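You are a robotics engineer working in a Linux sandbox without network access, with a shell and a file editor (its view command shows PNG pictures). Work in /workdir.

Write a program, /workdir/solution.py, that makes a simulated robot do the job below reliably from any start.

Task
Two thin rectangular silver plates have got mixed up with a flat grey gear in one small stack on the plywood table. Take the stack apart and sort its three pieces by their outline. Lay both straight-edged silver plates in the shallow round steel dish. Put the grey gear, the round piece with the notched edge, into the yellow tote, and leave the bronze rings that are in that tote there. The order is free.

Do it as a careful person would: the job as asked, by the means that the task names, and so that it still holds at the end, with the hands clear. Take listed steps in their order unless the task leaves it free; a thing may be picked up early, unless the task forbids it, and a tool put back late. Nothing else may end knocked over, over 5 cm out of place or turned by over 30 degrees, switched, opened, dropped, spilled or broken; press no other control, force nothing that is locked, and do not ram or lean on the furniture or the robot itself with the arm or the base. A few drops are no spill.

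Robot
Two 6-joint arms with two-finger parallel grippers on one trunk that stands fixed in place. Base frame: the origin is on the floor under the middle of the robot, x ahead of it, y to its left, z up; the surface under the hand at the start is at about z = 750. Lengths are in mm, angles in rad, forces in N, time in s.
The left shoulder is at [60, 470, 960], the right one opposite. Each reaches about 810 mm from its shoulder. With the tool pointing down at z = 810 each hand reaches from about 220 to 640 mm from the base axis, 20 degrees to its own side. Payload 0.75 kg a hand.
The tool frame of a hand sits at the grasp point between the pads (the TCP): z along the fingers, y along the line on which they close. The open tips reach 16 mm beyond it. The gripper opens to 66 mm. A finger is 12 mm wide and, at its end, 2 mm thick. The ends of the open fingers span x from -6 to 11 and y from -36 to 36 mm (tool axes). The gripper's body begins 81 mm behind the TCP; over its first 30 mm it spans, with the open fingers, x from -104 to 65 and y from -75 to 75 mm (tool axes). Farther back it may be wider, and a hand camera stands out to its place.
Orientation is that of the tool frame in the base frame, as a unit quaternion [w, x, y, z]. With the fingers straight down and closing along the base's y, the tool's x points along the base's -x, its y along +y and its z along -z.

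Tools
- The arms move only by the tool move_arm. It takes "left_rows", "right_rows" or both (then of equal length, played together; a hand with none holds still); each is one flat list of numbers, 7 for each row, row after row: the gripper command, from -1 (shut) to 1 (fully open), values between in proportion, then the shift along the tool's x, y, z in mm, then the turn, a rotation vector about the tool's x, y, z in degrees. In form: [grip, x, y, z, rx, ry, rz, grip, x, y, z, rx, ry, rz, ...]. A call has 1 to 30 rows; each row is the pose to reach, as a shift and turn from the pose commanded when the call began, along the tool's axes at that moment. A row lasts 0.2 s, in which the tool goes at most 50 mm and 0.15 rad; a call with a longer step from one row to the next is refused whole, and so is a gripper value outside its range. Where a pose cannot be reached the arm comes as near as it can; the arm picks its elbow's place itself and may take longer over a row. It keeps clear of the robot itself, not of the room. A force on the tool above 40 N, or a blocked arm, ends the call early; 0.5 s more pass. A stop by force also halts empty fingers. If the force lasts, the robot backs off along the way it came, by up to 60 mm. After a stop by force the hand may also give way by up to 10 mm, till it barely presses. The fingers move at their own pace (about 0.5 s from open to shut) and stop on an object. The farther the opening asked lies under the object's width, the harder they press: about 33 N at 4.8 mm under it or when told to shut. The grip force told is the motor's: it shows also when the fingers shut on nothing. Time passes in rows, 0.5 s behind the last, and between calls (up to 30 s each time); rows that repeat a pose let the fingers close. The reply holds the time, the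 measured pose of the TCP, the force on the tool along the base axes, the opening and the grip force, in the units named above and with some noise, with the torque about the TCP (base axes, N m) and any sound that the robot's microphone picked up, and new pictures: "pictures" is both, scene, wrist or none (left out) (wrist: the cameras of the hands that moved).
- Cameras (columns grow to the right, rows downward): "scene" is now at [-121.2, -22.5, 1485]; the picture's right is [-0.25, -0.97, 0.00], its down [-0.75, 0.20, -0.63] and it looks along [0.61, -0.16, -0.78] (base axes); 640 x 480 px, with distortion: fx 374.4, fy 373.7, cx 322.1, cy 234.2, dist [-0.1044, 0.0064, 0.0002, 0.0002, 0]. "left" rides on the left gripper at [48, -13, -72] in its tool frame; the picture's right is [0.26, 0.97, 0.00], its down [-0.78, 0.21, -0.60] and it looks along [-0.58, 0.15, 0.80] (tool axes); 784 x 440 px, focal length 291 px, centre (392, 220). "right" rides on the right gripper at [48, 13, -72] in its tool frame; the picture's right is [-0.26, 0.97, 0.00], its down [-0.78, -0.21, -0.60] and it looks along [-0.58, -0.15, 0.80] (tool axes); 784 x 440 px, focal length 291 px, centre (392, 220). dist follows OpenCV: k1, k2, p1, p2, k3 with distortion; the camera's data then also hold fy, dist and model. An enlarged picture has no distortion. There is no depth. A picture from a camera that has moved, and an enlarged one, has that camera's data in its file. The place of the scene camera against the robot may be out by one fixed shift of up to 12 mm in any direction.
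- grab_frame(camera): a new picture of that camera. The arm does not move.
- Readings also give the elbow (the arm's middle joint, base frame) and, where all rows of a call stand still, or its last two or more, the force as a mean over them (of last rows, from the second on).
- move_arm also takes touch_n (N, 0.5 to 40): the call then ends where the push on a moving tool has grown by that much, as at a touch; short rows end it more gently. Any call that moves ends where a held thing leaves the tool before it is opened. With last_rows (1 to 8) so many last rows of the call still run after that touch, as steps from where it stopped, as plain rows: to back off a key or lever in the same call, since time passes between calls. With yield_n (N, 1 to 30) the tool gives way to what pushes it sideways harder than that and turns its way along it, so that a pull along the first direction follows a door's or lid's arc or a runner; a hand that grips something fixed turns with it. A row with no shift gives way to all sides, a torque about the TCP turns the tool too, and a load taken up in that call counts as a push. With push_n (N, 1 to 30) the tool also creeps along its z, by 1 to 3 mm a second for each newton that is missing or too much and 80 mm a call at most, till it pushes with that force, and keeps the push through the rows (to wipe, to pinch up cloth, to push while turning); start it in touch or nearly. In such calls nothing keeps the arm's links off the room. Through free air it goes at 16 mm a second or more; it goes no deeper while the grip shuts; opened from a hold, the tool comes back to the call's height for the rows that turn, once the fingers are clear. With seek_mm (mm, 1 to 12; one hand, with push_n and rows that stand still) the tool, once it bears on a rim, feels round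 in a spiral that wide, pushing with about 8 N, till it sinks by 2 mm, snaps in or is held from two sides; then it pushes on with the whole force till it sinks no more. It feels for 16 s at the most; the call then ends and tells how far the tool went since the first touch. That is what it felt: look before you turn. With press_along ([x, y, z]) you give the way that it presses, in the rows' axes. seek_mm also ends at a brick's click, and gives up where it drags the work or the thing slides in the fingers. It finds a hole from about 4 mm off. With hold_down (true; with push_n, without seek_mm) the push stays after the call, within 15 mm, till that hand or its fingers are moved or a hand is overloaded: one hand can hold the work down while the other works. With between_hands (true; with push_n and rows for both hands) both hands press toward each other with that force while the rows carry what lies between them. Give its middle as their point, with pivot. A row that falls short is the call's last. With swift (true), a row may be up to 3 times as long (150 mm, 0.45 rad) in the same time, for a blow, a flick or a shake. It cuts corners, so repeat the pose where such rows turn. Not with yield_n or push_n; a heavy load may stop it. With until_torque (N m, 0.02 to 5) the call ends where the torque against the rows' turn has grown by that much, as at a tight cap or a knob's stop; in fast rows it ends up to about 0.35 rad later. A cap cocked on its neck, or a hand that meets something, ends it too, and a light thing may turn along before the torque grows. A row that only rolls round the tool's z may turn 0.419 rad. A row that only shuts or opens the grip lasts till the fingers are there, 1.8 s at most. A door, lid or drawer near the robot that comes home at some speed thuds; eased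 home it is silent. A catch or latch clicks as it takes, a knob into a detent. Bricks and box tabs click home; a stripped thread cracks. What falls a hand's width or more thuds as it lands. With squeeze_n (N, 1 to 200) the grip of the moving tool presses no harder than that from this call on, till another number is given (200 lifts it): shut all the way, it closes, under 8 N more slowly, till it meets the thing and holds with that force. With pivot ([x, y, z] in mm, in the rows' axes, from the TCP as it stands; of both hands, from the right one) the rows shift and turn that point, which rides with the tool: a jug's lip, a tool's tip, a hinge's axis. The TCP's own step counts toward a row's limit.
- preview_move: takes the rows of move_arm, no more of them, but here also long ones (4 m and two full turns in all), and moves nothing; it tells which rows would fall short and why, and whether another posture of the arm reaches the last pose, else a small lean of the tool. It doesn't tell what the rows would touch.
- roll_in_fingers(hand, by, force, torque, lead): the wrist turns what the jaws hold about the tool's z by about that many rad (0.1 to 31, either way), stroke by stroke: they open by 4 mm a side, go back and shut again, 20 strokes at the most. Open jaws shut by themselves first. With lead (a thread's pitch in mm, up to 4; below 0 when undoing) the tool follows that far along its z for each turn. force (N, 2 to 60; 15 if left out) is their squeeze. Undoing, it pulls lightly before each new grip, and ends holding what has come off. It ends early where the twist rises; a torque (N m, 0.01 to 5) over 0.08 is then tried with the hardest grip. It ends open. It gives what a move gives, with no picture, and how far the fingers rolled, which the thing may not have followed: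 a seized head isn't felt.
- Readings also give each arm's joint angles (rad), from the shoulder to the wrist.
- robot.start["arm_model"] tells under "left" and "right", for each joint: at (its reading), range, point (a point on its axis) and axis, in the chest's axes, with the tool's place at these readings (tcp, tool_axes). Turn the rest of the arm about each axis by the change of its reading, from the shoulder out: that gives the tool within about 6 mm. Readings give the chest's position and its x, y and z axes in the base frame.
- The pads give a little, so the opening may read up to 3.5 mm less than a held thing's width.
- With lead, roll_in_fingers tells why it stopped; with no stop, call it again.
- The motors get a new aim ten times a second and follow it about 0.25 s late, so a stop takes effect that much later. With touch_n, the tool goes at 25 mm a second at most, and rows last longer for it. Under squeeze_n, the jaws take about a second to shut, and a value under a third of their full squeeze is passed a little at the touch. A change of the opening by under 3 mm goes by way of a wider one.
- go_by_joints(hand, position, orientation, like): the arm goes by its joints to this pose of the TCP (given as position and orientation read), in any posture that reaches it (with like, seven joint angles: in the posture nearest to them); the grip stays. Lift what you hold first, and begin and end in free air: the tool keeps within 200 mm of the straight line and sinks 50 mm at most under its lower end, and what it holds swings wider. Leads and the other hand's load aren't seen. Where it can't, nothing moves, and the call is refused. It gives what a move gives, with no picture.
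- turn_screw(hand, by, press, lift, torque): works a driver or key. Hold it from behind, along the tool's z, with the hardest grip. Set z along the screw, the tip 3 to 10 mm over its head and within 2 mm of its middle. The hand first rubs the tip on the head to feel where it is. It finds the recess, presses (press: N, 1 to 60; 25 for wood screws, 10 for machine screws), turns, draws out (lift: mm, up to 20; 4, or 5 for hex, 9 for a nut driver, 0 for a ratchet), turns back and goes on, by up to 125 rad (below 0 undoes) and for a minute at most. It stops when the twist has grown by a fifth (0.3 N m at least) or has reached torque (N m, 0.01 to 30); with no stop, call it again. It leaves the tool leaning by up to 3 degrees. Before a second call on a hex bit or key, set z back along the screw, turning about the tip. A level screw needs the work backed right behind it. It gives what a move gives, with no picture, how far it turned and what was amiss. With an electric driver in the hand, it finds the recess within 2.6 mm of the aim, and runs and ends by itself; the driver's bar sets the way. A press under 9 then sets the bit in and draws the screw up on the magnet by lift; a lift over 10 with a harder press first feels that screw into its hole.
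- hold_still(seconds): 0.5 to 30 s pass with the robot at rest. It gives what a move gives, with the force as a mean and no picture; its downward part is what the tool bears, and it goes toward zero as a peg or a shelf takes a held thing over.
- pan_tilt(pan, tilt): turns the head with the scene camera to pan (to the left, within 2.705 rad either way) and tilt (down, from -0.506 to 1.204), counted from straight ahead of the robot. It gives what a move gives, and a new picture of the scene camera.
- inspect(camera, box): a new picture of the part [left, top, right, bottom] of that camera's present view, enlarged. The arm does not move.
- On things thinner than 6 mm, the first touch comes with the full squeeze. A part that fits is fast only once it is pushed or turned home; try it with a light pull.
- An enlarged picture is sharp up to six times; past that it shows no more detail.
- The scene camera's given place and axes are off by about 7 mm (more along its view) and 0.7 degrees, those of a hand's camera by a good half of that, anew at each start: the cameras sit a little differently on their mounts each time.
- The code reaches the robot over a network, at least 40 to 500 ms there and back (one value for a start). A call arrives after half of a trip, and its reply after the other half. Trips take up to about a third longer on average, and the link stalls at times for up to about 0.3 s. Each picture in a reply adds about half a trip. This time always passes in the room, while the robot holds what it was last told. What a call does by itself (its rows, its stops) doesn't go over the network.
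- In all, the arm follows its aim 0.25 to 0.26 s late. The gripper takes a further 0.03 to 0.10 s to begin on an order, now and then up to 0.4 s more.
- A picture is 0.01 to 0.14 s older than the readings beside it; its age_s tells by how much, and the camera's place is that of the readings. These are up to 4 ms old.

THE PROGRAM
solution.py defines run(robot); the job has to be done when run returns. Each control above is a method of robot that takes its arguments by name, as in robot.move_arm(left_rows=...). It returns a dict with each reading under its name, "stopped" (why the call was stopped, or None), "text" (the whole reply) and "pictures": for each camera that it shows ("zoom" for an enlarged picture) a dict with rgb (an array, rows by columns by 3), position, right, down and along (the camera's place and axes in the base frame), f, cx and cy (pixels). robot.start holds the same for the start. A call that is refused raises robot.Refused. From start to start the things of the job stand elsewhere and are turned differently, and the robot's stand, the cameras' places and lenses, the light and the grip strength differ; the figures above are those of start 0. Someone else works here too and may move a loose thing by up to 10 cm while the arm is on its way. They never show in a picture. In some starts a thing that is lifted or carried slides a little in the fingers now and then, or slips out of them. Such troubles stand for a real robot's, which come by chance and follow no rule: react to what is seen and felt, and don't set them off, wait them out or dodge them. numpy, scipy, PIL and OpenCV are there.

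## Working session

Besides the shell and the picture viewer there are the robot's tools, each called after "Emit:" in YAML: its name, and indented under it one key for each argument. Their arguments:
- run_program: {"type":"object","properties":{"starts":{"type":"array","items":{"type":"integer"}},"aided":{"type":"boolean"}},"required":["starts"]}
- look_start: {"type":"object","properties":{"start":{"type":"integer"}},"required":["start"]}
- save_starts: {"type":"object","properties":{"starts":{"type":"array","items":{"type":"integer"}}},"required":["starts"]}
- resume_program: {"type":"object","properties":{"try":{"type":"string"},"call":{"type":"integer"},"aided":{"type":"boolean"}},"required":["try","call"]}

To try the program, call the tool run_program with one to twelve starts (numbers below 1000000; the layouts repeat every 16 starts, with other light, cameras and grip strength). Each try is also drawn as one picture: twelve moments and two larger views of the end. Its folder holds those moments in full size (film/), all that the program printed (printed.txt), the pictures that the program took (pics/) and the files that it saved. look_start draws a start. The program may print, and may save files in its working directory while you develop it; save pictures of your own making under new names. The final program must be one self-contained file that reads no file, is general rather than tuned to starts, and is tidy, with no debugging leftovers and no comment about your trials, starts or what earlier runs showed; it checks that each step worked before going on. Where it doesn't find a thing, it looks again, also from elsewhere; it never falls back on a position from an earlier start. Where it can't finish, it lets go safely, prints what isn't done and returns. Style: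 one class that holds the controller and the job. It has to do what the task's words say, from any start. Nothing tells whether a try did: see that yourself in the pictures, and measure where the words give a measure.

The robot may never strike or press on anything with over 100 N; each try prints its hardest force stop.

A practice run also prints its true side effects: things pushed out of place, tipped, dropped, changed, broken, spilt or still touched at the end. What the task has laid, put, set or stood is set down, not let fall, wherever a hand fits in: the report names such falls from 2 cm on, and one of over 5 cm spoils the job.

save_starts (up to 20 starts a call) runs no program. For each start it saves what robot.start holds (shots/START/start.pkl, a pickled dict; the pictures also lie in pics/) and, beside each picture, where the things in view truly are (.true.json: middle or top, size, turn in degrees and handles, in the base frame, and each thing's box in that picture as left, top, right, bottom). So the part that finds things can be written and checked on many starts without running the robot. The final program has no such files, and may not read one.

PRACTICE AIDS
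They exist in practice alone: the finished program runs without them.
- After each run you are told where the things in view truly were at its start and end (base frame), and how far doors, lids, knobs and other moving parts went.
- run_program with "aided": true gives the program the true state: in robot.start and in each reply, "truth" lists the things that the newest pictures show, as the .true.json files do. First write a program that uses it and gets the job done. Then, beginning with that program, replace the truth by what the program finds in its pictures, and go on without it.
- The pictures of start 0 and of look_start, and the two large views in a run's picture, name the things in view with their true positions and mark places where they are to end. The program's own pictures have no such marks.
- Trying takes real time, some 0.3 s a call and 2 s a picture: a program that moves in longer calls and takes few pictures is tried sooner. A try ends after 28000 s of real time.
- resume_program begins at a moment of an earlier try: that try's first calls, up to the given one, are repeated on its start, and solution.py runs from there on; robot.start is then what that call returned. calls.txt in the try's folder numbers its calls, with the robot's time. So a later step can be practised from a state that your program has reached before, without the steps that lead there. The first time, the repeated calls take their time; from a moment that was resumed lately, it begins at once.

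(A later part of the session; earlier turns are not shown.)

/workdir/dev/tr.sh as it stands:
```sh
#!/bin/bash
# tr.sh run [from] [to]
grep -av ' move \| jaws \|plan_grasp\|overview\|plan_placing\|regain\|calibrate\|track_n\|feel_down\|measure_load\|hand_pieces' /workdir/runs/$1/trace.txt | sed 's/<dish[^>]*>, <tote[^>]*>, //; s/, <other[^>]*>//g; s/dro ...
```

View /workdir/runs/018_start124/film.png

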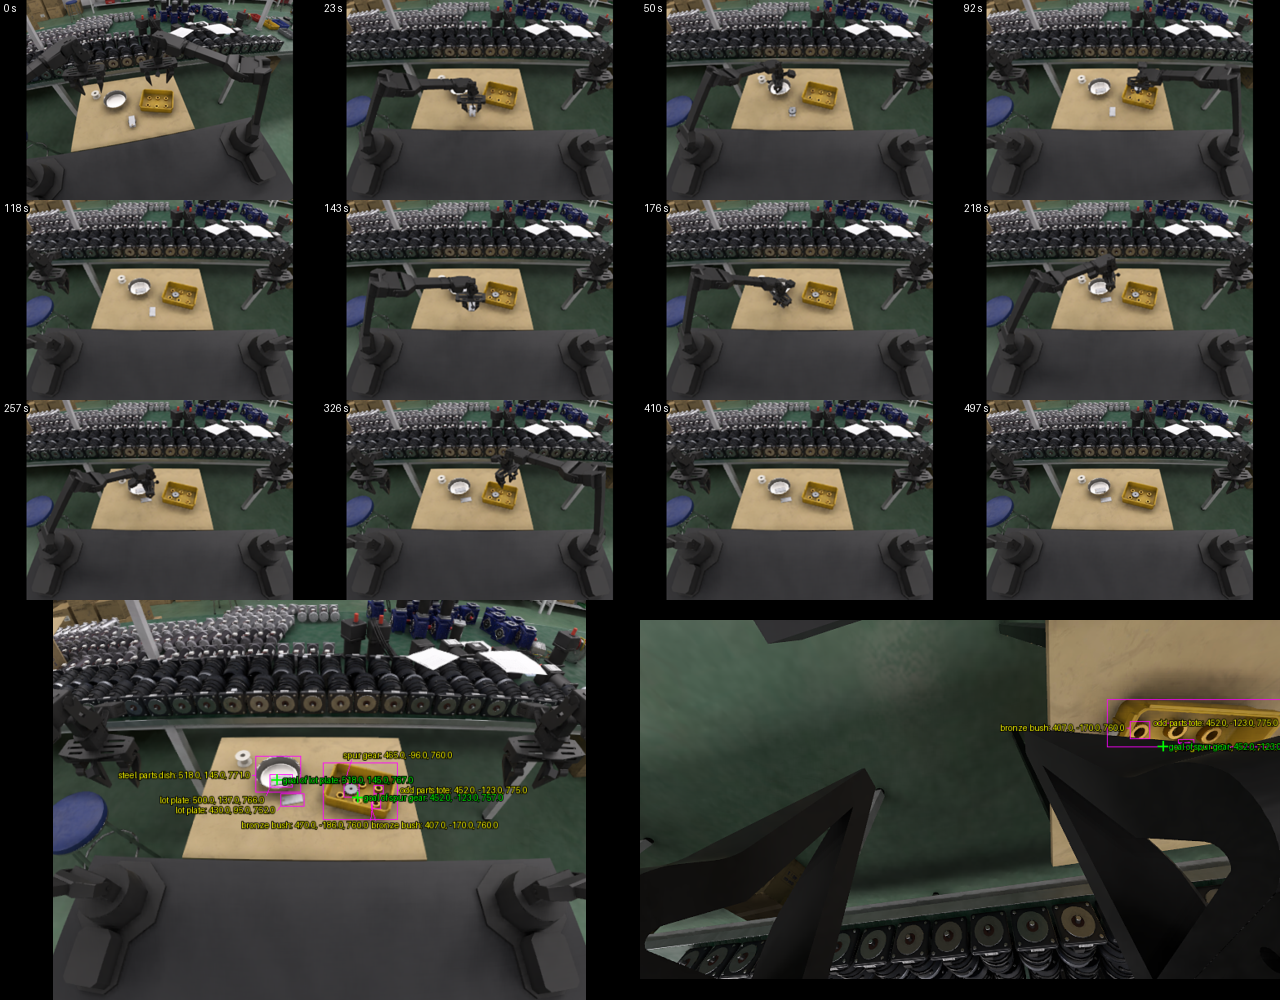

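```bash
cd /workdir; grep -an "" runs/018_start124/trace.txt | sed -n '/ 126.4 /,/ 291.7 /p' | sed 's/, <other[^>]*>//g; s/  */ /g' | grep -av 'overview' | cut -c1-250 | head -150
```

```text
90: 126.4 #76 move [[306.1 40. 840. ], A, 30] -> None err [-0. -0. 0.6] F [-8.5, 16.4, -0.1] o 65.8
91: 126.4 #77 hand_pieces [[331.1 39.8 764. ], 45, [<plate [331.1 39.8 764. ] y-0 t0 s1.00>]] -> [<plate [337.8 38.8 753.9] y-1 t0 s1.00>] 
92: 126.4 #77 sight_piece [<plate [331.1 39.8 764. ] y-0 t0 s1.00>, True] -> <plate [337.8 39.1 753.9] y-1 t0 s1.00> droop [-2.4 2.8 0. ] all [<plate [493.4 122. 771.5] y103 t0 s1.00>, <gear [ 466.3 -108.7 762. ] y0 t0 s1.00>, <plate [337.8 39.1 753.
93: 126.4 #77 track_neighbours [<plate [337.8 39.1 753.9] y-1 t0 s1.00>] -> None 
94: 126.4 #77 plan_grasp [left, <plate [337.8 39.1 753.9] y-1 t0 s1.00>] -> <plan c1.7 [312.8 39.4 747.4] y-1 t0 opening=52.00 back=25.00 pitch=0.00> 
95: 129.5 #78 move [[312.8 39.4 790.4], A, 8] -> None err [-0.7 -0.9 -1.4] F [2.6, -4.0, 5.1] o 52.1
96: 129.5 #79 hand_pieces [[337.8 39.1 753.9], 20, [<plate [337.8 39.1 753.9] y-1 t0 s1.00>]] -> [<plate [338. 38.4 754. ] y-1 t0 s1.00>] 
97: 129.5 #79 sight_piece [<plate [337.8 39.1 753.9] y-1 t0 s1.00>, False] -> <plate [338.1 38.4 754.1] y-1 t0 s1.00> droop [-2.2 2.8 0. ] all [<plate [493.6 121.3 771.5] y103 t0 s1.00>, <gear [ 466.5 -109.4 762. ] y0 t0 s1.00>, <plate [338.1 38.4 75
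98: 129.5 #79 plan_grasp [left, <plate [338.1 38.4 754.1] y-1 t0 s1.00>] -> <plan c1.4 [313.1 38.9 747.6] y-1 t0 opening=52.00 back=25.00 pitch=0.00> 
99: 131.6 #80 move [[313.1 38.9 767.6], A, 8] -> None err [-0.2 -0.1 0.9] F [0.1, -1.1, 5.2] o 52.1
100: 131.6 #81 hand_pieces [[338.1 38.4 754.1], 20, [<plate [338.1 38.4 754.1] y-1 t0 s1.00>]] -> [<plate [338. 38.4 754.1] y-1 t0 s1.00>] 
101: 131.6 #81 sight_piece [<plate [338.1 38.4 754.1] y-1 t0 s1.00>, False] -> <plate [338. 38.4 754.1] y-1 t0 s1.00> droop [-2.2 2.7 0. ] all [<plate [493.5 121.4 771.5] y103 t0 s1.00>, <gear [ 466.5 -109.3 762. ] y0 t0 s1.00>, <plate [338. 38.4 754
102: 131.6 #81 plan_grasp [left, <plate [338. 38.4 754.1] y-1 t0 s1.00>] -> <plan c1.3 [313. 38.9 747.6] y-1 t0 opening=52.00 back=25.00 pitch=0.00> 
103: 134.0 #82 move [[313. 38.9 747.6], A, 5] -> None err [ 0.2 -0.1 2.5] F [-3.0, 1.9, 12.1] o 51.6
104: 137.0 #84 jaws [0, 6] -> None o 34.6
105: 139.9 #85 move [[313.7 38.8 780.2], A, 5] -> None err [ 0.1 1.2 -4.4] F [-1.6, 1.5, -9.5] o 34.6
106: 139.9 #86 measure_load [] -> None [-24.6 -0.1 -3.4] -0
107: 139.9 #86 plan_placing [<dish [516.3 130.2 792. ] y-0 t0 s0.85>] -> <plan c5.6 [532.5 157.1 767.2] y-77 t6 room=3.83> 
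108: 142.9 #87 move [[313.8 40. 811.7], A, 6] -> None err [-0.1 0.4 -1.1] F [0.7, 1.1, -9.2] o 34.6
109:Trying again: the plate slipped out of the fingers
110: 149.9 #90 regain [] -> None 
111: 151.8 #91 move [[457. 128.7 850. ], A, 10.0] -> None err [-0.6 -0.4 0.4] F [3.0, -2.2, -8.2] o 6.0
112: 155.6 #92 move [[ 250. 423. 1035.2], A, 35] -> None err [-1.1 0.5 7.4] F [9.5, -4.1, 4.0] o 65.7
114: 156.7 #98 survey [] -> None [<dish [530.2 142.4 792. ] y-1 t0 s0.85>, <tote [ 464.7 -124. 800. ] y-17 t0 s1.11>, <plate [507.5 133.5 771.5] y103 t0 s1.00>, <gear [480.3 -97.3 762. ] y0 t0 s1.00>, <plate [407.3 102.1 764. ] y138 t0 s1.00>] rings 
115: 156.7 #98 plan_grasp [left, <plate [407.3 102.1 764. ] y138 t0 s1.00>] -> <plan c0.1 [388.8 118.9 754.5] y-42 t0 opening=52.00 back=25.00 pitch=0.00> 
116: 156.7 #98 plan_grasp [right, <plate [407.3 102.1 764. ] y138 t0 s1.00>] -> <plan c182.6 [416.2 94.1 756.2] y138 t20 opening=52.00 back=12.00 pitch=0.35> 
117: 156.7 #98 plan_grasp [left, <plate [393.2 90.7 764. ] y138 t0 s1.00>] -> <plan c0.1 [374.7 107.4 754.5] y-42 t0 opening=52.00 back=25.00 pitch=0.00> 
118: 164.1 #99 move [[374.7 107.4 840. ], A, 30] -> None err [-1.6 2. -1.9] F [-9.5, 12.7, 0.5] o 65.7
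119: 164.1 #100 hand_pieces [[393.2 90.7 764. ], 45, [<plate [393.2 90.7 764. ] y138 t0 s1.00>]] -> [<plate [401.4 92.7 753.7] y138 t1 s1.00>] 
120: 164.1 #100 sight_piece [<plate [393.2 90.7 764. ] y138 t0 s1.00>, True] -> <plate [400.8 93.7 753.3] y138 t0 s1.00> droop [-2.1 3.5 0. ] all [<plate [493.3 123.7 771.5] y103 t0 s1.00>, <gear [ 466.1 -107.1 762. ] y0 t0 s1.00>, <plate [400.8 93.7
121: 164.1 #101 track_neighbours [<plate [400.8 93.7 753.3] y138 t0 s1.00>] -> None 
122: 164.1 #101 plan_grasp [left, <plate [400.8 93.7 753.3] y138 t0 s1.00>] -> <plan c2.2 [382.3 110.5 746.8] y-42 t0 opening=52.00 back=25.00 pitch=0.00> 
123: 168.3 #102 move [[382.3 110.5 789.8], A, 8] -> None err [-0.3 -0.8 -0.1] F [-0.8, 0.6, 5.4] o 51.8
124: 168.3 #103 hand_pieces [[400.8 93.7 753.3], 20, [<plate [400.8 93.7 753.3] y138 t0 s1.00>]] -> [<plate [401.7 91.5 752.8] y138 t2 s1.00>] 
125: 168.3 #103 sight_piece [<plate [400.8 93.7 753.3] y138 t0 s1.00>, False] -> <plate [402.5 90.4 753.8] y138 t0 s1.00> droop [-2.3 1.4 -0. ] all [<plate [494.2 117.4 771.5] y103 t0 s1.00>, <gear [ 467.9 -110.4 762. ] y0 t0 s1.00>, <plate [402.5 90
126: 168.3 #103 plan_grasp [left, <plate [402.5 90.4 753.8] y138 t0 s1.00>] -> <plan c1.7 [384. 107.2 747.7] y-42 t5 opening=52.00 back=25.00 pitch=0.09> 
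127: 170.4 #104 move [[382.8 108.4 767.6], A, 8] -> None err [ 0.3 -0.8 0.4] F [2.7, -2.7, 5.3] o 51.8
128: 170.4 #105 hand_pieces [[402.5 90.4 753.8], 20, [<plate [402.5 90.4 753.8] y138 t0 s1.00>]] -> [<plate [401.4 89.4 754.8] y137 t0 s1.00>] 
129: 170.4 #105 sight_piece [<plate [402.5 90.4 753.8] y138 t0 s1.00>, False] -> <plate [401.4 89.5 754.6] y137 t0 s1.00> droop [-2. 1.7 -0. ] all [<plate [493.1 116.6 771.5] y103 t0 s1.00>, <gear [ 466.8 -111.2 762. ] y0 t0 s1.00>, <plate [401.4 89.
130: 170.4 #105 plan_grasp [left, <plate [401.4 89.5 754.6] y137 t0 s1.00>] -> <plan c1.4 [383. 106.5 748.6] y-43 t5 opening=52.00 back=25.00 pitch=0.09> 
131: 172.6 #106 move [[383. 106.5 748.6], A, 5] -> None err [-0.8 -0.6 2.8] F [-2.0, 4.2, 14.4] o 51.7
132: 175.6 #108 jaws [0, 6] -> None o 35.0
133: 178.6 #109 move [[379.5 102.6 781.4], A, 5] -> None err [ 1.7 1.5 -2.5] F [-0.9, 0.3, -10.0] o 34.9
134: 178.6 #110 measure_load [] -> None [-25.2 0.3 0.4] 7
135: 178.6 #110 plan_placing [<dish [515.7 125.9 792. ] y0 t0 s0.85>] -> <plan c4.7 [530.5 153.2 765.8] y-77 t7 room=3.21> 
136: 181.7 #111 move [[381.2 104.2 812.4], A, 6] -> None err [ 0.2 -0.2 -0.8] F [-0.1, 0.0, -9.1] o 34.9
137:Trying again: the plate slipped out of the fingers
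138: 187.9 #114 regain [] -> None 
139: 189.9 #115 move [[488.5 149.6 850. ], A, 10.0] -> None err [-0.2 0.4 -0.4] F [-0.3, -0.2, -8.3] o 5.8
140: 194.7 #116 move [[ 250. 423. 1035.2], A, 35] -> None err [-2.4 0.9 4.6] F [9.2, -5.3, 2.8] o 66.0
142: 195.7 #122 survey [] -> None [<dish [530.2 142.4 792. ] y0 t0 s0.85>, <tote [ 464.6 -124. 800. ] y-17 t0 s1.11>, <plate [507.6 133.6 771.5] y103 t0 s1.00>, <gear [480.4 -97.2 762. ] y0 t0 s1.00>, <plate [435.2 93.9 764. ] y102 t0 s1.00>] rings 6
143: 195.7 #122 plan_grasp [left, <plate [435.2 93.9 764. ] y102 t0 s1.00>] -> <plan c6.7 [440.4 69.5 754.5] y102 t0 opening=45.00 back=25.00 pitch=0.00> 
144: 195.7 #122 plan_grasp [right, <plate [435.2 93.9 764. ] y102 t0 s1.00>] -> <plan c33.2 [440.4 69.5 757.4] y102 t35 opening=52.00 back=25.00 pitch=0.61> 
145: 195.7 #122 plan_grasp [left, <plate [421. 84.1 764. ] y102 t0 s1.00>] -> <plan c6.7 [426.2 59.7 754.5] y102 t0 opening=45.00 back=25.00 pitch=0.00> 
146: 205.9 #123 move [[426.2 59.7 840. ], A, 30] -> None err [-2.5 2.2 -1.3] F [-12.3, 15.5, 0.8] o 66.0
147: 205.9 #124 hand_pieces [[421. 84.1 764. ], 45, [<plate [421. 84.1 764. ] y102 t0 s1.00>]] -> [<plate [429.4 86.9 753.4] y102 t1 s0.97>] 
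148: 205.9 #124 sight_piece [<plate [421. 84.1 764. ] y102 t0 s1.00>, True] -> <plate [427.8 85.5 753. ] y102 t0 s0.97> droop [-3.5 1.8 -0. ] all [<plate [492. 123.9 771.5] y103 t0 s1.00>, <gear [ 464.7 -106.9 762. ] y0 t0 s1.00>, <plate [427.8 85.5 
149: 205.9 #125 track_neighbours [<plate [427.8 85.5 753. ] y102 t0 s0.97>] -> None 
150: 205.9 #125 plan_grasp [left, <plate [427.8 85.5 753. ] y102 t0 s0.97>] -> <plan c14.9 [432.9 61. 746.9] y102 t5 opening=45.00 back=25.00 pitch=0.09> 
151: 209.5 #126 move [[433.7 57.4 789.7], A, 8] -> None err [ 0.7 0.2 -0.7] F [-15.9, 20.1, 1.6] o 45.0
152: 209.5 #127 hand_pieces [[427.8 85.5 753. ], 20, [<plate [427.8 85.5 753. ] y102 t0 s0.97>]] -> [<plate [428.4 86.3 753.6] y101 t1 s0.90>] 
153: 209.5 #127 sight_piece [<plate [427.8 85.5 753. ] y102 t0 s0.97>, False] -> <plate [428.4 86.9 754.1] y101 t0 s0.90> droop [-2.9 2.5 -0. ] all [<plate [492. 126.4 771.5] y102 t0 s1.00>, <gear [ 465.3 -105.6 762. ] y0 t0 s1.00>, <plate [428.4 86.
154: 209.5 #127 plan_grasp [left, <plate [428.4 86.9 754.1] y101 t0 s0.90>] -> <plan c13.4 [433.3 62.4 748. ] y101 t5 opening=45.00 back=25.00 pitch=0.09> 
155: 212.2 #128 move [[433.7 60.7 767.9], A, 8] -> None err [-0.1 -0.8 -3. ] F [3.1, -3.5, 4.6] o 45.0
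156: 212.2 #129 hand_pieces [[428.4 86.9 754.1], 20, [<plate [428.4 86.9 754.1] y101 t0 s0.90>]] -> [<plate [428.5 87.2 754.1] y101 t0 s0.86>] 
157: 212.2 #129 sight_piece [<plate [428.4 86.9 754.1] y101 t0 s0.90>, False] -> <plate [428.6 87.3 754.1] y101 t0 s0.86> droop [-2.7 2.6 0. ] all [<plate [492.2 126.8 771.5] y102 t0 s1.00>, <gear [ 465.5 -105.2 762. ] y0 t0 s1.00>, <plate [428.6 87.
158: 212.2 #129 plan_grasp [left, <plate [428.6 87.3 754.1] y101 t0 s0.86>] -> <plan c13.2 [433.4 62.7 748.1] y101 t5 opening=45.00 back=25.00 pitch=0.09> 
159: 214.6 #130 move [[433.4 62.7 748.1], A, 5] -> None err [-2.3 -6.3 8.6] F [-3.6, -2.1, 11.0] o 44.4
160:Trying again: a finger came down on something at the plate
161: 218.2 #131 move [[431.1 56.4 850. ], A, 10.0] -> None err [ 5.3 3.3 -3.7] F [0.3, 0.6, -8.4] o 45.0
162: 224.2 #132 move [[ 250. 423. 1035.2], A, 35] -> None err [-3. 1.4 5.1] F [8.0, -3.8, 1.9] o 66.2
164: 225.2 #138 survey [] -> None [<dish [530.8 143.2 792. ] y1 t0 s0.84>, <tote [ 464.7 -124. 800. ] y-17 t0 s1.11>, <plate [508.4 134.5 771.5] y102 t0 s1.00>, <gear [480.3 -97.3 762. ] y0 t0 s1.00>, <plate [435.2 93.9 764. ] y102 t0 s1.00>] rings 6
165: 225.2 #138 plan_grasp [left, <plate [435.2 93.9 764. ] y102 t0 s1.00>] -> <plan c10.3 [440.4 69.4 754.9] y-78 t5 opening=45.00 back=-25.00 pitch=0.09> 
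166: 225.2 #138 plan_grasp [right, <plate [435.2 93.9 764. ] y102 t0 s1.00>] -> <plan c35.8 [440.4 69.4 757.4] y102 t35 opening=52.00 back=25.00 pitch=0.61> 
167: 225.2 #138 plan_grasp [left, <plate [419.5 84.2 764. ] y102 t0 s1.00>] -> <plan c9.8 [424.8 59.8 754.5] y-78 t0 opening=45.00 back=-25.00 pitch=0.00> 
168: 234.1 #139 move [[424.8 59.8 840. ], A, 30] -> None err [-0.4 -1.3 -0.5] F [-15.3, 17.5, 0.2] o 66.2
169: 234.1 #140 hand_pieces [[419.5 84.2 764. ], 45, [<plate [419.5 84.2 764. ] y102 t0 s1.00>]] -> [] 
170:Trying again: the plate is not where it was
171: 236.9 #141 move [[424.4 58.4 850. ], A, 10.0] -> None err [ 0.2 -0.3 -3.9] F [7.7, -7.5, -6.4] o 66.2
172: 241.7 #142 move [[ 250. 423. 1035.2], A, 35] -> None err [-1. -0. 3.7] F [7.4, -5.0, 0.0] o 66.2
174: 242.7 #148 survey [] -> None [<dish [530.8 143.3 792. ] y-0 t0 s0.85>, <tote [ 464.7 -124. 800. ] y-17 t0 s1.11>, <plate [508.4 134.5 771.5] y102 t0 s1.00>, <gear [480.3 -97.3 762. ] y0 t0 s1.00>, <plate [435.2 93.9 764. ] y102 t0 s1.00>] rings 
175: 242.7 #148 plan_grasp [left, <plate [435.2 93.9 764. ] y102 t0 s1.00>] -> <plan c10.5 [440.4 69.5 754.9] y102 t5 opening=45.00 back=25.00 pitch=-0.09> 
176: 242.7 #148 plan_grasp [right, <plate [435.2 93.9 764. ] y102 t0 s1.00>] -> <plan c35.8 [440.4 69.5 757.4] y102 t35 opening=52.00 back=25.00 pitch=0.61> 
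177: 242.7 #148 plan_grasp [left, <plate [419.5 84.2 764. ] y102 t0 s1.00>] -> <plan c10.5 [424.8 59.8 754.9] y102 t5 opening=45.00 back=25.00 pitch=-0.09> 
178: 253.2 #149 move [[423.2 67.1 840. ], A, 30] -> None err [-0.6 1.8 -1.4] F [-12.4, 15.3, 0.7] o 66.2
179: 253.2 #150 hand_pieces [[419.5 84.2 764. ], 45, [<plate [419.5 84.2 764. ] y102 t0 s1.00>]] -> [<plate [427.5 87.2 754. ] y102 t2 s0.99>] 
180: 253.2 #150 sight_piece [<plate [419.5 84.2 764. ] y102 t0 s1.00>, True] -> <plate [427.5 84.8 753.6] y102 t0 s0.99> droop [-3.7 1.4 -0. ] all [<plate [492.9 124.3 771.5] y102 t0 s1.00>, <gear [ 464.9 -107.6 762. ] y0 t0 s1.00>, <plate [427.5 84.
181: 253.2 #151 track_neighbours [<plate [427.5 84.8 753.6] y102 t0 s0.99>] -> None 
182: 253.2 #151 plan_grasp [left, <plate [427.5 84.8 753.6] y102 t0 s0.99>] -> <plan c18.7 [432.5 60.3 747.1] y102 t0 opening=45.00 back=25.00 pitch=0.00> 
183: 256.9 #152 move [[432.5 60.3 790.1], A, 8] -> None err [-0.2 0.3 -0.8] F [-14.0, 17.0, 1.8] o 44.8
184: 256.9 #153 hand_pieces [[427.5 84.8 753.6], 20, [<plate [427.5 84.8 753.6] y102 t0 s0.99>]] -> [<plate [428.1 86.2 753.4] y101 t1 s0.89>] 
185: 256.9 #153 sight_piece [<plate [427.5 84.8 753.6] y102 t0 s0.99>, False] -> <plate [428.1 87.1 754. ] y101 t0 s0.89> droop [-2.8 2.3 -0. ] all [<plate [492.7 127.9 771.5] y103 t0 s1.00>, <gear [ 465.5 -105.3 762. ] y0 t0 s1.00>, <plate [428.1 87
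186: 256.9 #153 plan_grasp [left, <plate [428.1 87.1 754. ] y101 t0 s0.89>] -> <plan c17.4 [433. 62.5 747.5] y101 t0 opening=45.00 back=25.00 pitch=0.00> 
187: 259.7 #154 move [[433. 62.5 767.5], A, 8] -> None err [ 0.3 -1.2 0. ] F [2.2, -5.1, 5.5] o 45.1
188: 259.7 #155 hand_pieces [[428.1 87.1 754. ], 20, [<plate [428.1 87.1 754. ] y101 t0 s0.89>]] -> [<plate [428.4 87.3 754.1] y101 t0 s0.88>] 
189: 259.7 #155 sight_piece [<plate [428.1 87.1 754. ] y101 t0 s0.89>, False] -> <plate [428.3 87.4 754.2] y101 t0 s0.88> droop [-2.7 2.6 0. ] all [<plate [492.9 128.2 771.5] y103 t0 s1.00>, <gear [ 465.7 -105. 762. ] y0 t0 s1.00>, <plate [428.3 87.4
190: 259.7 #155 plan_grasp [left, <plate [428.3 87.4 754.2] y101 t0 s0.88>] -> <plan c17.0 [433.1 62.9 747.7] y101 t0 opening=45.00 back=25.00 pitch=0.00> 
191: 262.2 #156 move [[433.1 62.9 747.7], A, 5] -> None err [-1.6 -9.3 9.1] F [-0.9, -6.9, 12.3] o 44.4
192:Trying again: a finger came down on something at the plate
193: 265.7 #157 move [[431.6 53.6 850. ], A, 10.0] -> None err [ 4. 5.5 -8.6] F [-0.2, -1.4, -8.0] o 44.9
194: 272.1 #158 move [[ 250. 423. 1035.2], A, 35] -> None err [-2.5 0.8 2.5] F [8.2, -4.7, 2.5] o 66.1
196: 273.2 #164 survey [] -> None [<dish [532.5 145. 792. ] y0 t0 s0.85>, <tote [ 464.7 -124. 800. ] y-17 t0 s1.11>, <plate [509.9 136.5 771.5] y102 t0 s1.00>, <gear [480.4 -97.3 762. ] y0 t0 s1.00>, <plate [435.1 93.9 764. ] y102 t0 s0.99>] rings 6 
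197: 273.2 #164 plan_grasp [left, <plate [435.1 93.9 764. ] y102 t0 s0.99>] -> <plan c12.1 [440.4 69.5 755.4] y-78 t10 opening=45.00 back=-25.00 pitch=0.17> 
198: 273.2 #164 plan_grasp [right, <plate [435.1 93.9 764. ] y102 t0 s0.99>] -> <plan c40.7 [440.4 69.5 757.4] y102 t35 opening=52.00 back=25.00 pitch=0.61> 
199: 273.2 #164 plan_grasp [left, <plate [419.7 83.6 764. ] y102 t0 s0.99>] -> <plan c12.1 [425. 59.2 755.4] y-78 t10 opening=45.00 back=-25.00 pitch=0.17> 
200: 282.6 #165 move [[421.8 73.8 840. ], A, 30] -> None err [0.8 0.2 0.5] F [-12.6, 14.0, -1.2] o 66.1
201: 282.6 #166 hand_pieces [[419.7 83.6 764. ], 45, [<plate [419.7 83.6 764. ] y102 t0 s0.99>]] -> [] 
202:Trying again: the plate is not where it was
203: 285.3 #167 move [[422.7 74. 850. ], A, 10.0] -> None err [-1.3 0.7 -7.4] F [0.0, 1.8, -9.0] o 66.1
204: 290.7 #168 move [[ 250. 423. 1035.2], A, 35] -> None err [-0.8 0.8 3.8] F [2.5, -2.2, -8.1] o 66.1
```

```bash
cd /workdir; cat dev/lsv.py; cat dev/views3.py; python3 dev/lsv.py 018_start124 | cut -c1-3000
```

```text
import sys,pickle
for run in sys.argv[1:]:
    st,log,views=pickle.load(open(f'/workdir/runs/{run}/log.pkl','rb'))
    print(run,' '.join(f"{n}:{t[:7]}{'S' if log[n-1][1].get('camera')=='scene' else ''}" for t,v,n in views))
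import sys,pickle,cv2,numpy as np
# views3.py cols scale run:n,n,... run:n...
exec(open('/workdir/dev/rec.py').read())
cols,sc=int(sys.argv[1]),float(sys.argv[2]); ims=[]
for spec in sys.argv[3:]:
  run,ns=spec.split(':'); st,log,views=pickle.load(open(f'/workdir/runs/{run}/log.pkl','rb'))
  for k in ns.split(','):
    for t,v,n in views:
      if str(n)==k or t==k:
        i=cv2.resize(np.ascontiguousarray(_unpack(v['rgb'])[...,::-1]),None,fx=sc,fy=sc,interpolation=cv2.INTER_AREA if sc<1 else cv2.INTER_CUBIC); cv2.putText(i,f'{run[4:]} {t} {n}',(4,14),0,0.5,(0,0,255),1); ims.append(i)
H=max(i.shape[0] for i in ims);W=max(i.shape[1] for i in ims)
M=np.zeros((H*((len(ims)+cols-1)//cols),W*cols,3),np.uint8)
for n,i in enumerate(ims): M[n//cols*H:n//cols*H+i.shape[0],n%cols*W:n%cols*W+i.shape[1]]=i
cv2.imwrite('/workdir/m0.png',M)
018_start124 6:overvieS 7:surveyS 8:surveyS 9:surveyS 10:surveyS 12:calibra 13:hand_pi 15:hand_pi 17:hand_pi 21:measure 24:measure 25:look_in 27:look_in 36:hand_pi 39:overvieS 40:surveyS 41:surveyS 42:surveyS 43:surveyS 45:calibra 46:hand_pi 48:hand_pi 50:hand_pi 54:measure 57:measure 58:look_in 60:look_in 68:hand_pi 71:overvieS 72:surveyS 73:surveyS 74:surveyS 75:surveyS 77:hand_pi 79:hand_pi 81:hand_pi 86:measure 94:overvieS 95:surveyS 96:surveyS 97:surveyS 98:surveyS 100:hand_pi 101:track_n 103:hand_pi 105:hand_pi 110:measure 118:overvieS 119:surveyS 120:surveyS 121:surveyS 122:surveyS 124:hand_pi 125:track_n 127:hand_pi 129:hand_pi 134:overvieS 135:surveyS 136:surveyS 137:surveyS 138:surveyS 140:hand_pi 144:overvieS 145:surveyS 146:surveyS 147:surveyS 148:surveyS 150:hand_pi 151:track_n 153:hand_pi 155:hand_pi 160:overvieS 161:surveyS 162:surveyS 163:surveyS 164:surveyS 166:hand_pi 170:overvieS 171:surveyS 172:surveyS 173:surveyS 174:surveyS 176:hand_pi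 178:hand_pi 180:hand_pi 182:hand_pi 184:hand_pi 187:hand_pi 190:hand_pi 193:hand_pi 195:hand_pi 197:hand_pi 200:hand_pi 203:hand_pi 206:hand_pi 208:hand_pi 210:hand_pi 212:hand_pi 215:hand_pi 217:hand_pi 220:hand_pi 223:hand_pi 226:hand_pi 228:hand_pi 230:hand_pi 233:hand_pi 235:hand_pi 237:hand_pi 239:hand_pi 241:hand_pi 243:hand_pi 245:hand_pi 247:hand_pi 249:hand_pi
```

```bash
cd /workdir; python3 dev/views3.py 3 0.6 018_start124:122,124,125,129,140,166
```

```text
(no output)
```

View /workdir/m0.png

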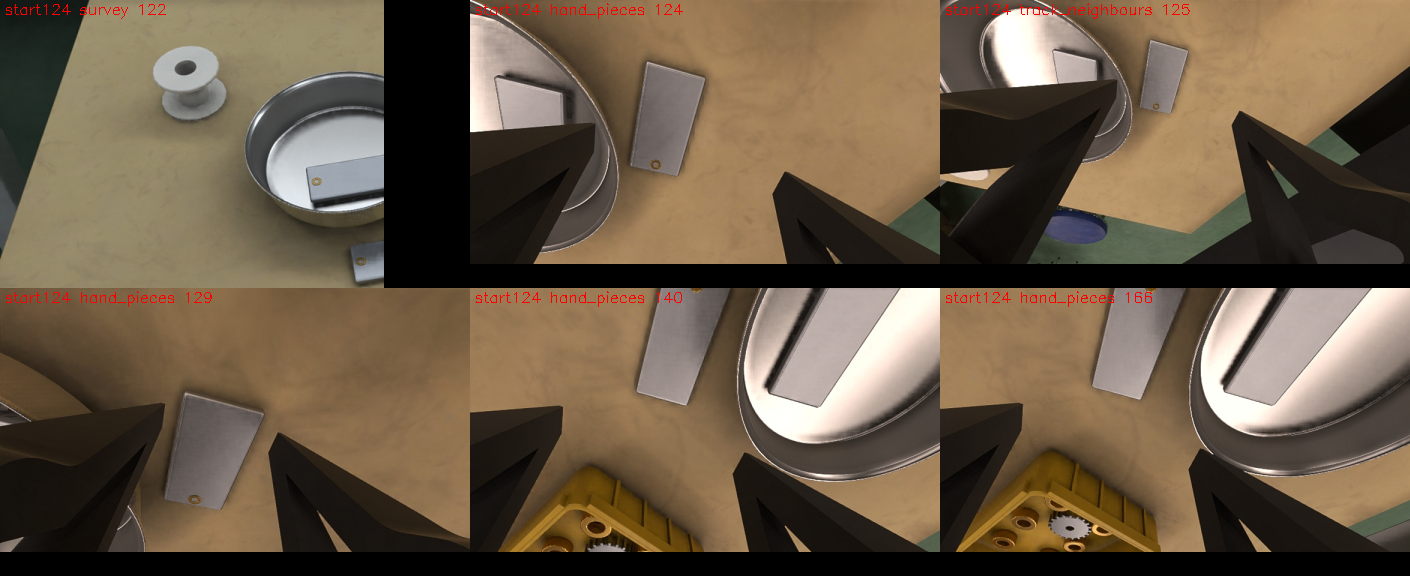

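```bash
cd /workdir; W=250 dev/tr.sh 018_start125 | grep -a 'survey\|Trying\|look_into\|Done'; echo; grep -a ' move \|feel_down\|plan_placing\|measure_load\|Trying\|jaws' runs/018_start125/trace.txt | sed 's/  */ /g' | cut -c1-200 | tail -42
```

```text
 10.3 #10 survey [] -> None [<plate [289.2 -49.9 764. ] y-1 t0 s1.00>] rings 6 laid [0, 0]
 43.2 #25 look_into [<dish [371.1 106.9 792. ] y-1 t0 s0.87>] -> 1.8 <dish [369.3 106.8 792. ] y1 t0 s0.87>[] rings 6
 47.6 #27 look_into [<dish [369.3 106.8 792. ] y1 t0 s0.87>] -> 1.1 <dish [370.5 106.9 792. ] y2 t0 s0.87>[] rings 6
 68.1 #42 survey [] -> None [<plate [360. 86.5 771.5] y160 t0 s1.00>, <gear [287.1 -49.8 764. ] y0 t0 s0.85>, <plate [279.9 -48.9 764. ] y-1 t0 s0.72>] rings 6 laid [1, 0]
 103.5 #57 look_into [<tote [ 518.2 -137.9 800. ] y-71 t0 s1.19>] -> 4.2 <tote [ 519.9 -134.1 800. ] y-64 t0 s1.19>[] rings 6
 109.3 #59 look_into [<tote [ 519.9 -134.1 800. ] y-64 t0 s1.19>] -> 1.0 <tote [ 519.6 -135. 800. ] y-64 t0 s1.19>[] rings 6
 132.3 #74 survey [] -> None [<plate [360. 86.5 771.5] y160 t0 s1.00>, <gear [ 488.1 -151.8 762. ] y0 t0 s1.00>, <plate [279.6 -50.3 764. ] y-1 t0 s1.00>] rings 6 laid [1, 1]
Trying again: the plate is not where it was
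 156.8 #86 survey [] -> None [<plate [360. 86.5 771.5] y160 t0 s1.00>, <gear [ 488.1 -151.7 762. ] y0 t0 s1.00>, <plate [ 268.8 -107.9 764. ] y-1 t0 s1.00>] rings 6 laid [1, 1]
 205.5 #105 look_into [<dish [369.9 117.7 792. ] y-0 t0 s0.87>] -> 5.2 <dish [368.6 112.7 792. ] y-0 t0 s0.87>[<plate [365.4 92.3 766.1] y167 t4 s0.76>] rings 6
 212.2 #109 look_into [<dish [368.6 112.7 792. ] y-0 t0 s0.87>] -> 1.5 <dish [367.1 112.9 792. ] y-0 t0 s0.87>[<plate [364.1 92.5 766.1] y167 t4 s0.76>] rings 6
 216.5 #111 look_into [<dish [367.1 112.9 792. ] y-0 t0 s0.87>] -> 1.8 <dish [365.3 113.3 792. ] y0 t0 s0.87>[<plate [362.3 92.9 766.1] y167 t4 s0.76>] rings 6
 241.2 #127 survey [] -> None [<plate [365. 100.6 771.5] y56 t0 s0.97>, <gear [ 488.1 -151.7 762. ] y0 t0 s1.00>] rings 6 laid [2, 1]
Done: all three pieces are sorted.

 109.3 #58 move [[ 497.8 -145.2 776.1], A, 6] -> None err [1.8 0.5 0.3] F [-17.5, -13.1, 1.9] o 46.7
 109.3 #59 plan_placing [<tote [ 519.6 -135. 800. ] y-64 t0 s1.19>] -> <plan c2.7 [ 497.5 -146.1 754.1] y26 t1 room=3.07> 
 114.1 #60 move [[ 497.5 -146.1 757.1], A, 5] -> None err [-1.3 -2.6 -2.3] F [3.8, 3.7, 3.6] o 46.7
 116.5 #62 feel_down [739.1] -> True tip [ 495.8 -149.1 753.2] F [0.9, -0.5, 9.7]
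 118.1 #63 jaws [54.7] -> None o 54.6
 120.9 #64 move [[ 497.3 -149.6 765.5], A, 4] -> None err [1.7 1.4 2.2] F [13.4, 10.7, -6.8] o 55.1
 124.1 #65 move [[ 499.1 -148.2 850. ], A, 10.0] -> None err [0.5 0.3 0. ] F [5.5, 4.9, -6.0] o 55.1
 125.5 #66 jaws [66.0] -> None o 66.0
 131.0 #68 move [[ 250.1 -423.1 1035.1], A, 35] -> None err [-3.6 -1.3 5.5] F [8.9, 3.9, 5.7] o 66.0
 142.7 #75 move [[248.4 -49.5 840. ], A, 30] -> None err [-0.6 0.6 -3.1] F [-7.8, 22.1, -0.6] o 65.8
 146.2 #77 move [[257.9 -50.8 790.4], A, 8] -> None err [ 0.1 1.1 -1.5] F [-0.6, 0.2, 4.8] o 52.3
Trying again: the plate is not where it was
 150.1 #79 move [[258. -49.7 850. ], A, 10.0] -> None err [ 0.5 2.1 -7.4] F [-0.1, 1.4, -8.8] o 52.3
 155.5 #80 move [[ 250.1 422.9 1035.1], A, 35] -> None err [-1.6 1.4 7.6] F [4.1, -2.0, -6.9] o 66.2
 166.2 #87 move [[ 233.6 -105.6 840. ], A, 30] -> None err [1.3 0.1 2. ] F [-3.5, -13.2, 2.2] o 66.0
 177.7 #90 move [[329.9 -94.4 840. ], A, 8] -> None err [ 0. -0. -2.1] F [-10.9, -15.6, -1.0] o 66.0
 181.9 #92 move [[ 319.5 -113.4 785.9], A, 8] -> None err [-0.6 0.9 0.1] F [2.1, 3.5, 5.1] o 51.8
 184.5 #94 move [[ 310.4 -113.6 764.3], A, 8] -> None err [-0.3 -0.6 -0.6] F [4.0, 3.2, 4.8] o 51.8
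 187.4 #96 move [[ 304.5 -113. 745. ], A, 5] -> None err [ 0.6 -0.4 4. ] F [3.4, -0.8, 12.8] o 51.4
 190.8 #98 jaws [0, 6] -> None o 34.9
 194.0 #99 move [[ 304. -112.2 778.5], A, 5] -> None err [-0.8 -0.7 -2.1] F [-0.7, -1.6, -9.2] o 34.9
 194.0 #100 measure_load [] -> None [-25.2 1.9 4.8] 15
 194.0 #100 plan_placing [<dish [369.9 117.7 792. ] y-0 t0 s0.87>] -> <plan c18.4 [359.9 90.3 767.9] y70 t21 room=-6.96> 
 197.7 #101 move [[ 303.2 -113. 812.4], A, 6] -> None err [ 0.4 -0.2 -0.4] F [-2.3, -2.1, -9.2] o 34.9
 205.5 #103 move [[359.9 90.3 812.4], A, 18] -> None err [-1.1 -0.4 -3. ] F [-11.0, -22.1, 0.5] o 34.9
 205.5 #104 measure_load [] -> None [-28.8 -1.3 9.7] 13
 205.5 #105 plan_placing [<dish [368.6 112.7 792. ] y-0 t0 s0.87>] -> <plan c10.7 [353.1 83.5 772. ] y62 t19 room=-2.55> 
 205.5 #105 plan_placing [<dish [368.6 112.7 792. ] y-0 t0 s0.87>] -> <plan c10.7 [353.1 83.5 772. ] y62 t19 room=-2.55> 
 210.2 #106 move [[358.8 90. 816.8], A, 6] -> None err [-0.5 -0.2 -3.6] F [8.4, 16.1, -6.4] o 34.9
 212.2 #107 move [[353.1 83.5 816.8], A, 18] -> None err [-1.6 -1.4 -5.9] F [14.0, 24.8, -5.3] o 34.9
 212.2 #108 measure_load [] -> None [-26.5 -0.5 7. ] 14
 212.2 #109 plan_placing [<dish [367.1 112.9 792. ] y-0 t0 s0.87>] -> <plan c10.4 [351. 83. 769.5] y62 t20 room=-2.55> 
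 216.5 #110 move [[351. 83. 791.5], A, 6] -> None err [-1.1 0. -0.3] F [4.2, 5.8, 3.3] o 34.9
 216.5 #111 plan_placing [<dish [365.3 113.3 792. ] y0 t0 s0.87>] -> <plan c10.3 [349.2 83.4 769.5] y62 t20 room=-2.55> 
 219.9 #112 move [[349.2 83.4 778.5], A, 5] -> None err [ 0.2 -0.5 0.9] F [0.5, 0.6, 6.1] o 34.9
 221.7 #113 move [[349.2 83.4 772.5], A, 5] -> None err [ 0.1 -0.5 1.3] F [2.0, 2.7, 4.3] o 34.9
 225.3 #116 feel_down [754.5] -> True tip [349.4 84.6 770.6] F [2.0, 2.2, 6.8]
 226.9 #117 jaws [42.9] -> None o 42.8
 229.3 #118 move [[347.8 80.8 779.2], A, 4] -> None err [-0.7 0.3 -0.6] F [10.6, 21.8, -7.9] o 42.6
 232.3 #119 move [[347.1 81.1 850. ], A, 10.0] -> None err [-1.4 -0.3 -1.4] F [-1.5, -1.7, -8.7] o 42.6
 233.9 #120 jaws [66.0] -> None o 65.7
 239.9 #122 move [[ 250.1 -423.1 1035.1], A, 35] -> None err [-3.1 -1.2 7.1] F [0.2, 1.6, -8.6] o 65.7
```

```bash
cd /workdir; cat dev/chaos.py; ls runs/017_start8; W=200 dev/tr.sh 017_start8 | grep -a -i 'survey\|Trying\|Done\|chaos\|drop'
```

```text
ROUNDS = 16
def _hook():
    carry = Sorter.carry_to
    def carry_to(self, plan, back=0.0):
        if not hasattr(self, 'drops'):
            self.drops = {'plate': 0, 'gear': 0}; self.rng = np.random.default_rng(int(abs(self.state['left_position'][0] * 1000 + self.head['eye'][0] * 77)) + 5)
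        kind = self.held.kind; home = self.home(kind); tip, axes = self.pose()
        if self.drops[kind] >= (2 if kind == 'plate' else 1) or outside(home, tip) < 0 or outside(home, plan.tip) > 0: return carry(self, plan, back)
        self.drops[kind] += 1
        want = self.rng.uniform(-40, 15); move = self.move; calls = []
        def cut(t, a, speed=25.0, learn=True):
            if speed != 18: return move(t, a, speed, learn)
            t0, a0 = self.pose(); w = turn_of(a @ a0.T)
            for u in np.linspace(0, 1, 60):
                tt, aa = t0 + u * (t - t0), turn(w * u) @ a0
                if outside(home, tt + aa @ self.held.offset) < want: break
            move(tt, aa, speed); self.jaws(self.opening() + 14, 2); self.jaws(0, 4)
        self.move = cut
        try: carry(self, plan, back)
        finally:
            del self.move
            self.robot.hold_still(seconds=1.0); self.picture('scene'); T = self.robot.log[-1][2].get('truth') or []; T = T['things'] if isinstance(T, dict) else T
            print('DROP', kind, f'want {want:.0f} #{len(self.robot.log)}', [(t['centre'], t['tilt'], t['yaw']) for t in T if t['name'] == ('lot plate' if kind == 'plate' else 'spur gear')], [t['centre'] for t in T if t['name'] == ('steel parts dish' if kind == 'plate' else 'odd parts tote')])
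    Sorter.carry_to = carry_to
Sorter.dev_hook = staticmethod(_hook)
calls.txt
film
film.png
log.pkl
pics
printed.txt
solution.py
trace.txt
 11.0 #10 survey [] -> None [<plate [292.3 40.6 764. ] y-0 t0 s1.00>] rings 6 laid [0, 0]
DROP plate want -27 #27 [([408.0, 145.0, 766.0], 0, -53.0), ([290.0, 50.0, 752.0], 0, 0.0)] [[415.0, 164.0, 771.0]]
Trying again: the plate slipped out of the fingers
 62.2 #37 survey [] -> None [<plate [405.4 135.6 771.5] y126 t0 s0.99>, <gear [289.8 40.4 764. ] y0 t0 s0.76>, <plate [282.5 39.8 764. ] y-0 t0 s0.73>] rings 6 laid [0, 0]
 125.2 #71 survey [] -> None [<plate [393.4 142.7 771.5] y126 t0 s1.00>, <gear [289.8 40.4 764. ] y0 t0 s0.77>, <plate [282.5 39.8 764. ] y-0 t0 s0.73>] rings 6 laid [1, 0]
DROP gear want -40 #88 [([531.0, -107.0, 767.0], 19, 37.0)] [[565.0, -97.0, 775.0]]
Trying again: the gear slipped out of the fingers
 183.4 #98 survey [] -> None [<plate [393.4 142.7 771.5] y126 t0 s0.99>, <gear [ 543.3 -121.3 762. ] y0 t0 s0.58>, <plate [282.8 39. 764. ] y-0 t0 s1.00>] rings 5 laid [1, 0]
 261.8 #139 survey [] -> None [<plate [393.4 142.7 771.5] y126 t0 s1.00>, <gear [ 549.2 -127.2 762. ] y0 t0 s1.00>, <plate [282.8 39. 764. ] y-0 t0 s1.00>] rings 6 laid [1, 1]
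Trying again: the plate is not where it was
 286.2 #152 survey [] -> None [<plate [393.4 142.7 771.5] y126 t0 s0.99>, <gear [ 549.2 -127.3 762. ] y0 t0 s1.00>, <plate [293.6 115.2 764. ] y4 t0 s0.97>] rings 6 laid [1, 1]
DROP plate want -21 #169 [([396.0, 152.0, 766.0], 0, -54.0), ([396.0, 156.0, 771.0], 0, -32.0)] [[415.0, 164.0, 771.0]]
Trying again: the plate slipped out of the fingers
 337.6 #179 survey [] -> None [<plate [397.7 148. 771.5] y147 t0 s0.99>, <gear [ 549.2 -127.2 762. ] y0 t0 s1.00>] rings 6 laid [1, 1]
Not done: 1 plate not seen laid in the dish
```

```bash
cd /workdir; f(){ grep -a ' move \|feel_down\|measure_load\|Trying\|jaws\|DROP\|survey' runs/$1/trace.txt | sed 's/<dish[^>]*>, <tote[^>]*>, //; s/, <other[^>]*>//g; s/  */ /g' | cut -c1-170 | sed -n "/ $2 /,/ $3 /p"; }; echo 017_8; f 017_start8 183.4 261.8; echo; echo plate; f 017_start8 62.2 125.2; cat runs/017_start8/printed.txt | tail -5
```

```text
017_8
 183.4 #98 survey [] -> None [<plate [393.4 142.7 771.5] y126 t0 s0.99>, <gear [ 543.3 -121.3 762. ] y0 t0 s0.58>, <plate [282.8 39. 764. ] y-0 t0 s1.00>] rings 5 laid [1
 195.1 #99 move [[ 547.8 -145.6 840. ], A, 30] -> None err [-0.6 2.2 3.5] F [-24.3, -15.1, -0.7] o 66.0
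 201.4 #102 move [[ 522.3 -124.4 840. ], A, 8] -> None err [ 0.9 -0.9 -1. ] F [-21.2, -15.6, -2.6] o 66.0
 205.7 #105 move [[ 528.6 -118.9 805.5], A, 8] -> None err [2.2 2.6 1.2] F [-22.6, -16.9, -0.2] o 66.0
 209.0 #107 move [[ 531. -115.7 782.4], A, 8] -> None err [ 0.2 0.9 -0.6] F [-22.2, -17.2, 3.4] o 66.0
 212.5 #109 move [[ 533.2 -113.1 763. ], A, 5] -> None err [ 0.5 -0.4 1.8] F [-18.1, -13.7, 3.8] o 66.0
 214.8 #110 jaws [0, 6] -> None o 46.8
 218.1 #111 move [[ 534.1 -113.1 794.1], A, 5] -> None err [-2.4 -0.9 -8.8] F [2.0, 0.6, -10.7] o 46.3
 218.1 #112 measure_load [] -> None [-3.6 -0.7 -7.2] 29
 223.1 #113 move [[ 531.7 -114. 827.9], A, 6] -> None err [-1.3 -0.3 -4.5] F [-2.7, -2.3, -10.4] o 46.3
 225.4 #114 move [[ 547. -120.5 827.9], A, 18] -> None err [-2.7 -0.4 -2. ] F [13.6, 9.7, -6.7] o 46.3
 225.4 #115 measure_load [] -> None [-3.5 -1.2 -5.9] 26
 231.7 #117 move [[ 543.6 -123.7 786.6], A, 6] -> None err [ 0.1 -1.8 -1.5] F [-9.0, -6.6, 1.7] o 46.3
 236.3 #119 move [[ 543.6 -122.2 767.6], A, 5] -> None err [-0.5 -1.1 0.3] F [-6.6, -4.6, 3.2] o 46.3
 245.3 #126 feel_down [749.6] -> True tip [ 545. -121.6 757.4] F [-5.7, -3.1, 9.0]
 246.7 #127 jaws [52.1] -> None o 52.2
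 249.2 #128 move [[ 541.5 -122.9 765.5], A, 4] -> None err [1.5 0.6 1.8] F [17.0, 13.1, -8.6] o 52.2
 252.5 #129 move [[ 543. -122.3 850. ], A, 10.0] -> None err [0.4 2.5 3.2] F [-1.5, -1.6, -9.2] o 52.2
 254.6 #130 jaws [66.0] -> None o 65.8
 260.4 #132 move [[ 249.9 -423. 1035. ], A, 35] -> None err [-2. -0.9 6.8] F [11.8, 5.1, 5.1] o 65.8
 261.8 #139 survey [] -> None [<plate [393.4 142.7 771.5] y126 t0 s1.00>, <gear [ 549.2 -127.2 762. ] y0 t0 s1.00>, <plate [282.8 39. 764. ] y-0 t0 s1.00>] rings 6 laid [

plate
 62.2 #37 survey [] -> None [<plate [405.4 135.6 771.5] y126 t0 s0.99>, <gear [289.8 40.4 764. ] y0 t0 s0.76>, <plate [282.5 39.8 764. ] y-0 t0 s0.73>] rings 6 laid [0, 0
 72.7 #38 move [[397.2 172. 840. ], A, 30] -> None err [ 0.4 1.4 -1. ] F [-12.9, 11.2, -0.4] o 65.8
 78.2 #41 move [[393.9 169.8 803.4], A, 8] -> None err [-1.4 0.1 0.1] F [2.3, -1.8, 5.3] o 52.1
 81.4 #43 move [[396.2 166. 780.7], A, 8] -> None err [-0.7 -0.5 -0.5] F [-9.4, 9.1, 4.2] o 52.1
 84.3 #45 move [[396.6 166.1 760.5], A, 5] -> None err [ 1.6 -2.9 4.3] F [-8.9, 6.7, 10.2] o 52.3
 88.0 #47 jaws [0, 6] -> None o 34.9
 91.3 #48 move [[399.2 162.6 794.5], A, 5] -> None err [-0.1 0.3 -3.2] F [-1.6, 0.7, -10.4] o 34.9
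 91.3 #49 measure_load [] -> None [-21.5 0.7 -3.1] -0
 94.7 #50 move [[399.1 162.9 810. ], A, 6] -> None err [ 0.4 -0.2 -1.1] F [-0.8, -0.2, -9.5] o 34.9
 96.8 #51 move [[388.1 170.4 810. ], A, 18] -> None err [-1.8 -0.4 0.5] F [13.2, -12.2, -4.0] o 34.9
 96.8 #52 measure_load [] -> None [-19.9 0.8 -2.6] -2
 101.5 #54 move [[387.2 169.9 788.7], A, 6] -> None err [ 0.1 -0.1 0.7] F [-8.9, 9.2, 3.8] o 34.9
 105.2 #56 move [[387.6 170.1 769.7], A, 5] -> None err [-1.6 1.3 -1.1] F [-2.1, 2.0, 5.0] o 34.9
 109.1 #59 feel_down [751.7] -> True tip [386.6 170.7 765. ] F [-1.9, 0.8, 10.4]
 111.4 #60 jaws [42.9] -> None o 43.1
 113.9 #61 move [[387.8 171. 776.9], A, 4] -> None err [-0.8 0.2 -0.5] F [-0.2, 1.4, -8.5] o 43.1
 117.0 #62 move [[387. 171.2 850. ], A, 10.0] -> None err [-0.5 -0.1 -0.2] F [0.3, -0.4, -9.0] o 43.1
 118.6 #63 jaws [66.0] -> None o 65.7
 123.9 #65 move [[ 249.9 423. 1035. ], A, 35] -> None err [-1.7 -1.4 4.6] F [1.0, -1.0, -7.8] o 65.7
 125.2 #71 survey [] -> None [<plate [393.4 142.7 771.5] y126 t0 s1.00>, <gear [289.8 40.4 764. ] y0 t0 s0.77>, <plate [282.5 39.8 764. ] y-0 t0 s0.73>] rings 6 laid [1, 
Not done: 1 plate not seen laid in the dish
```

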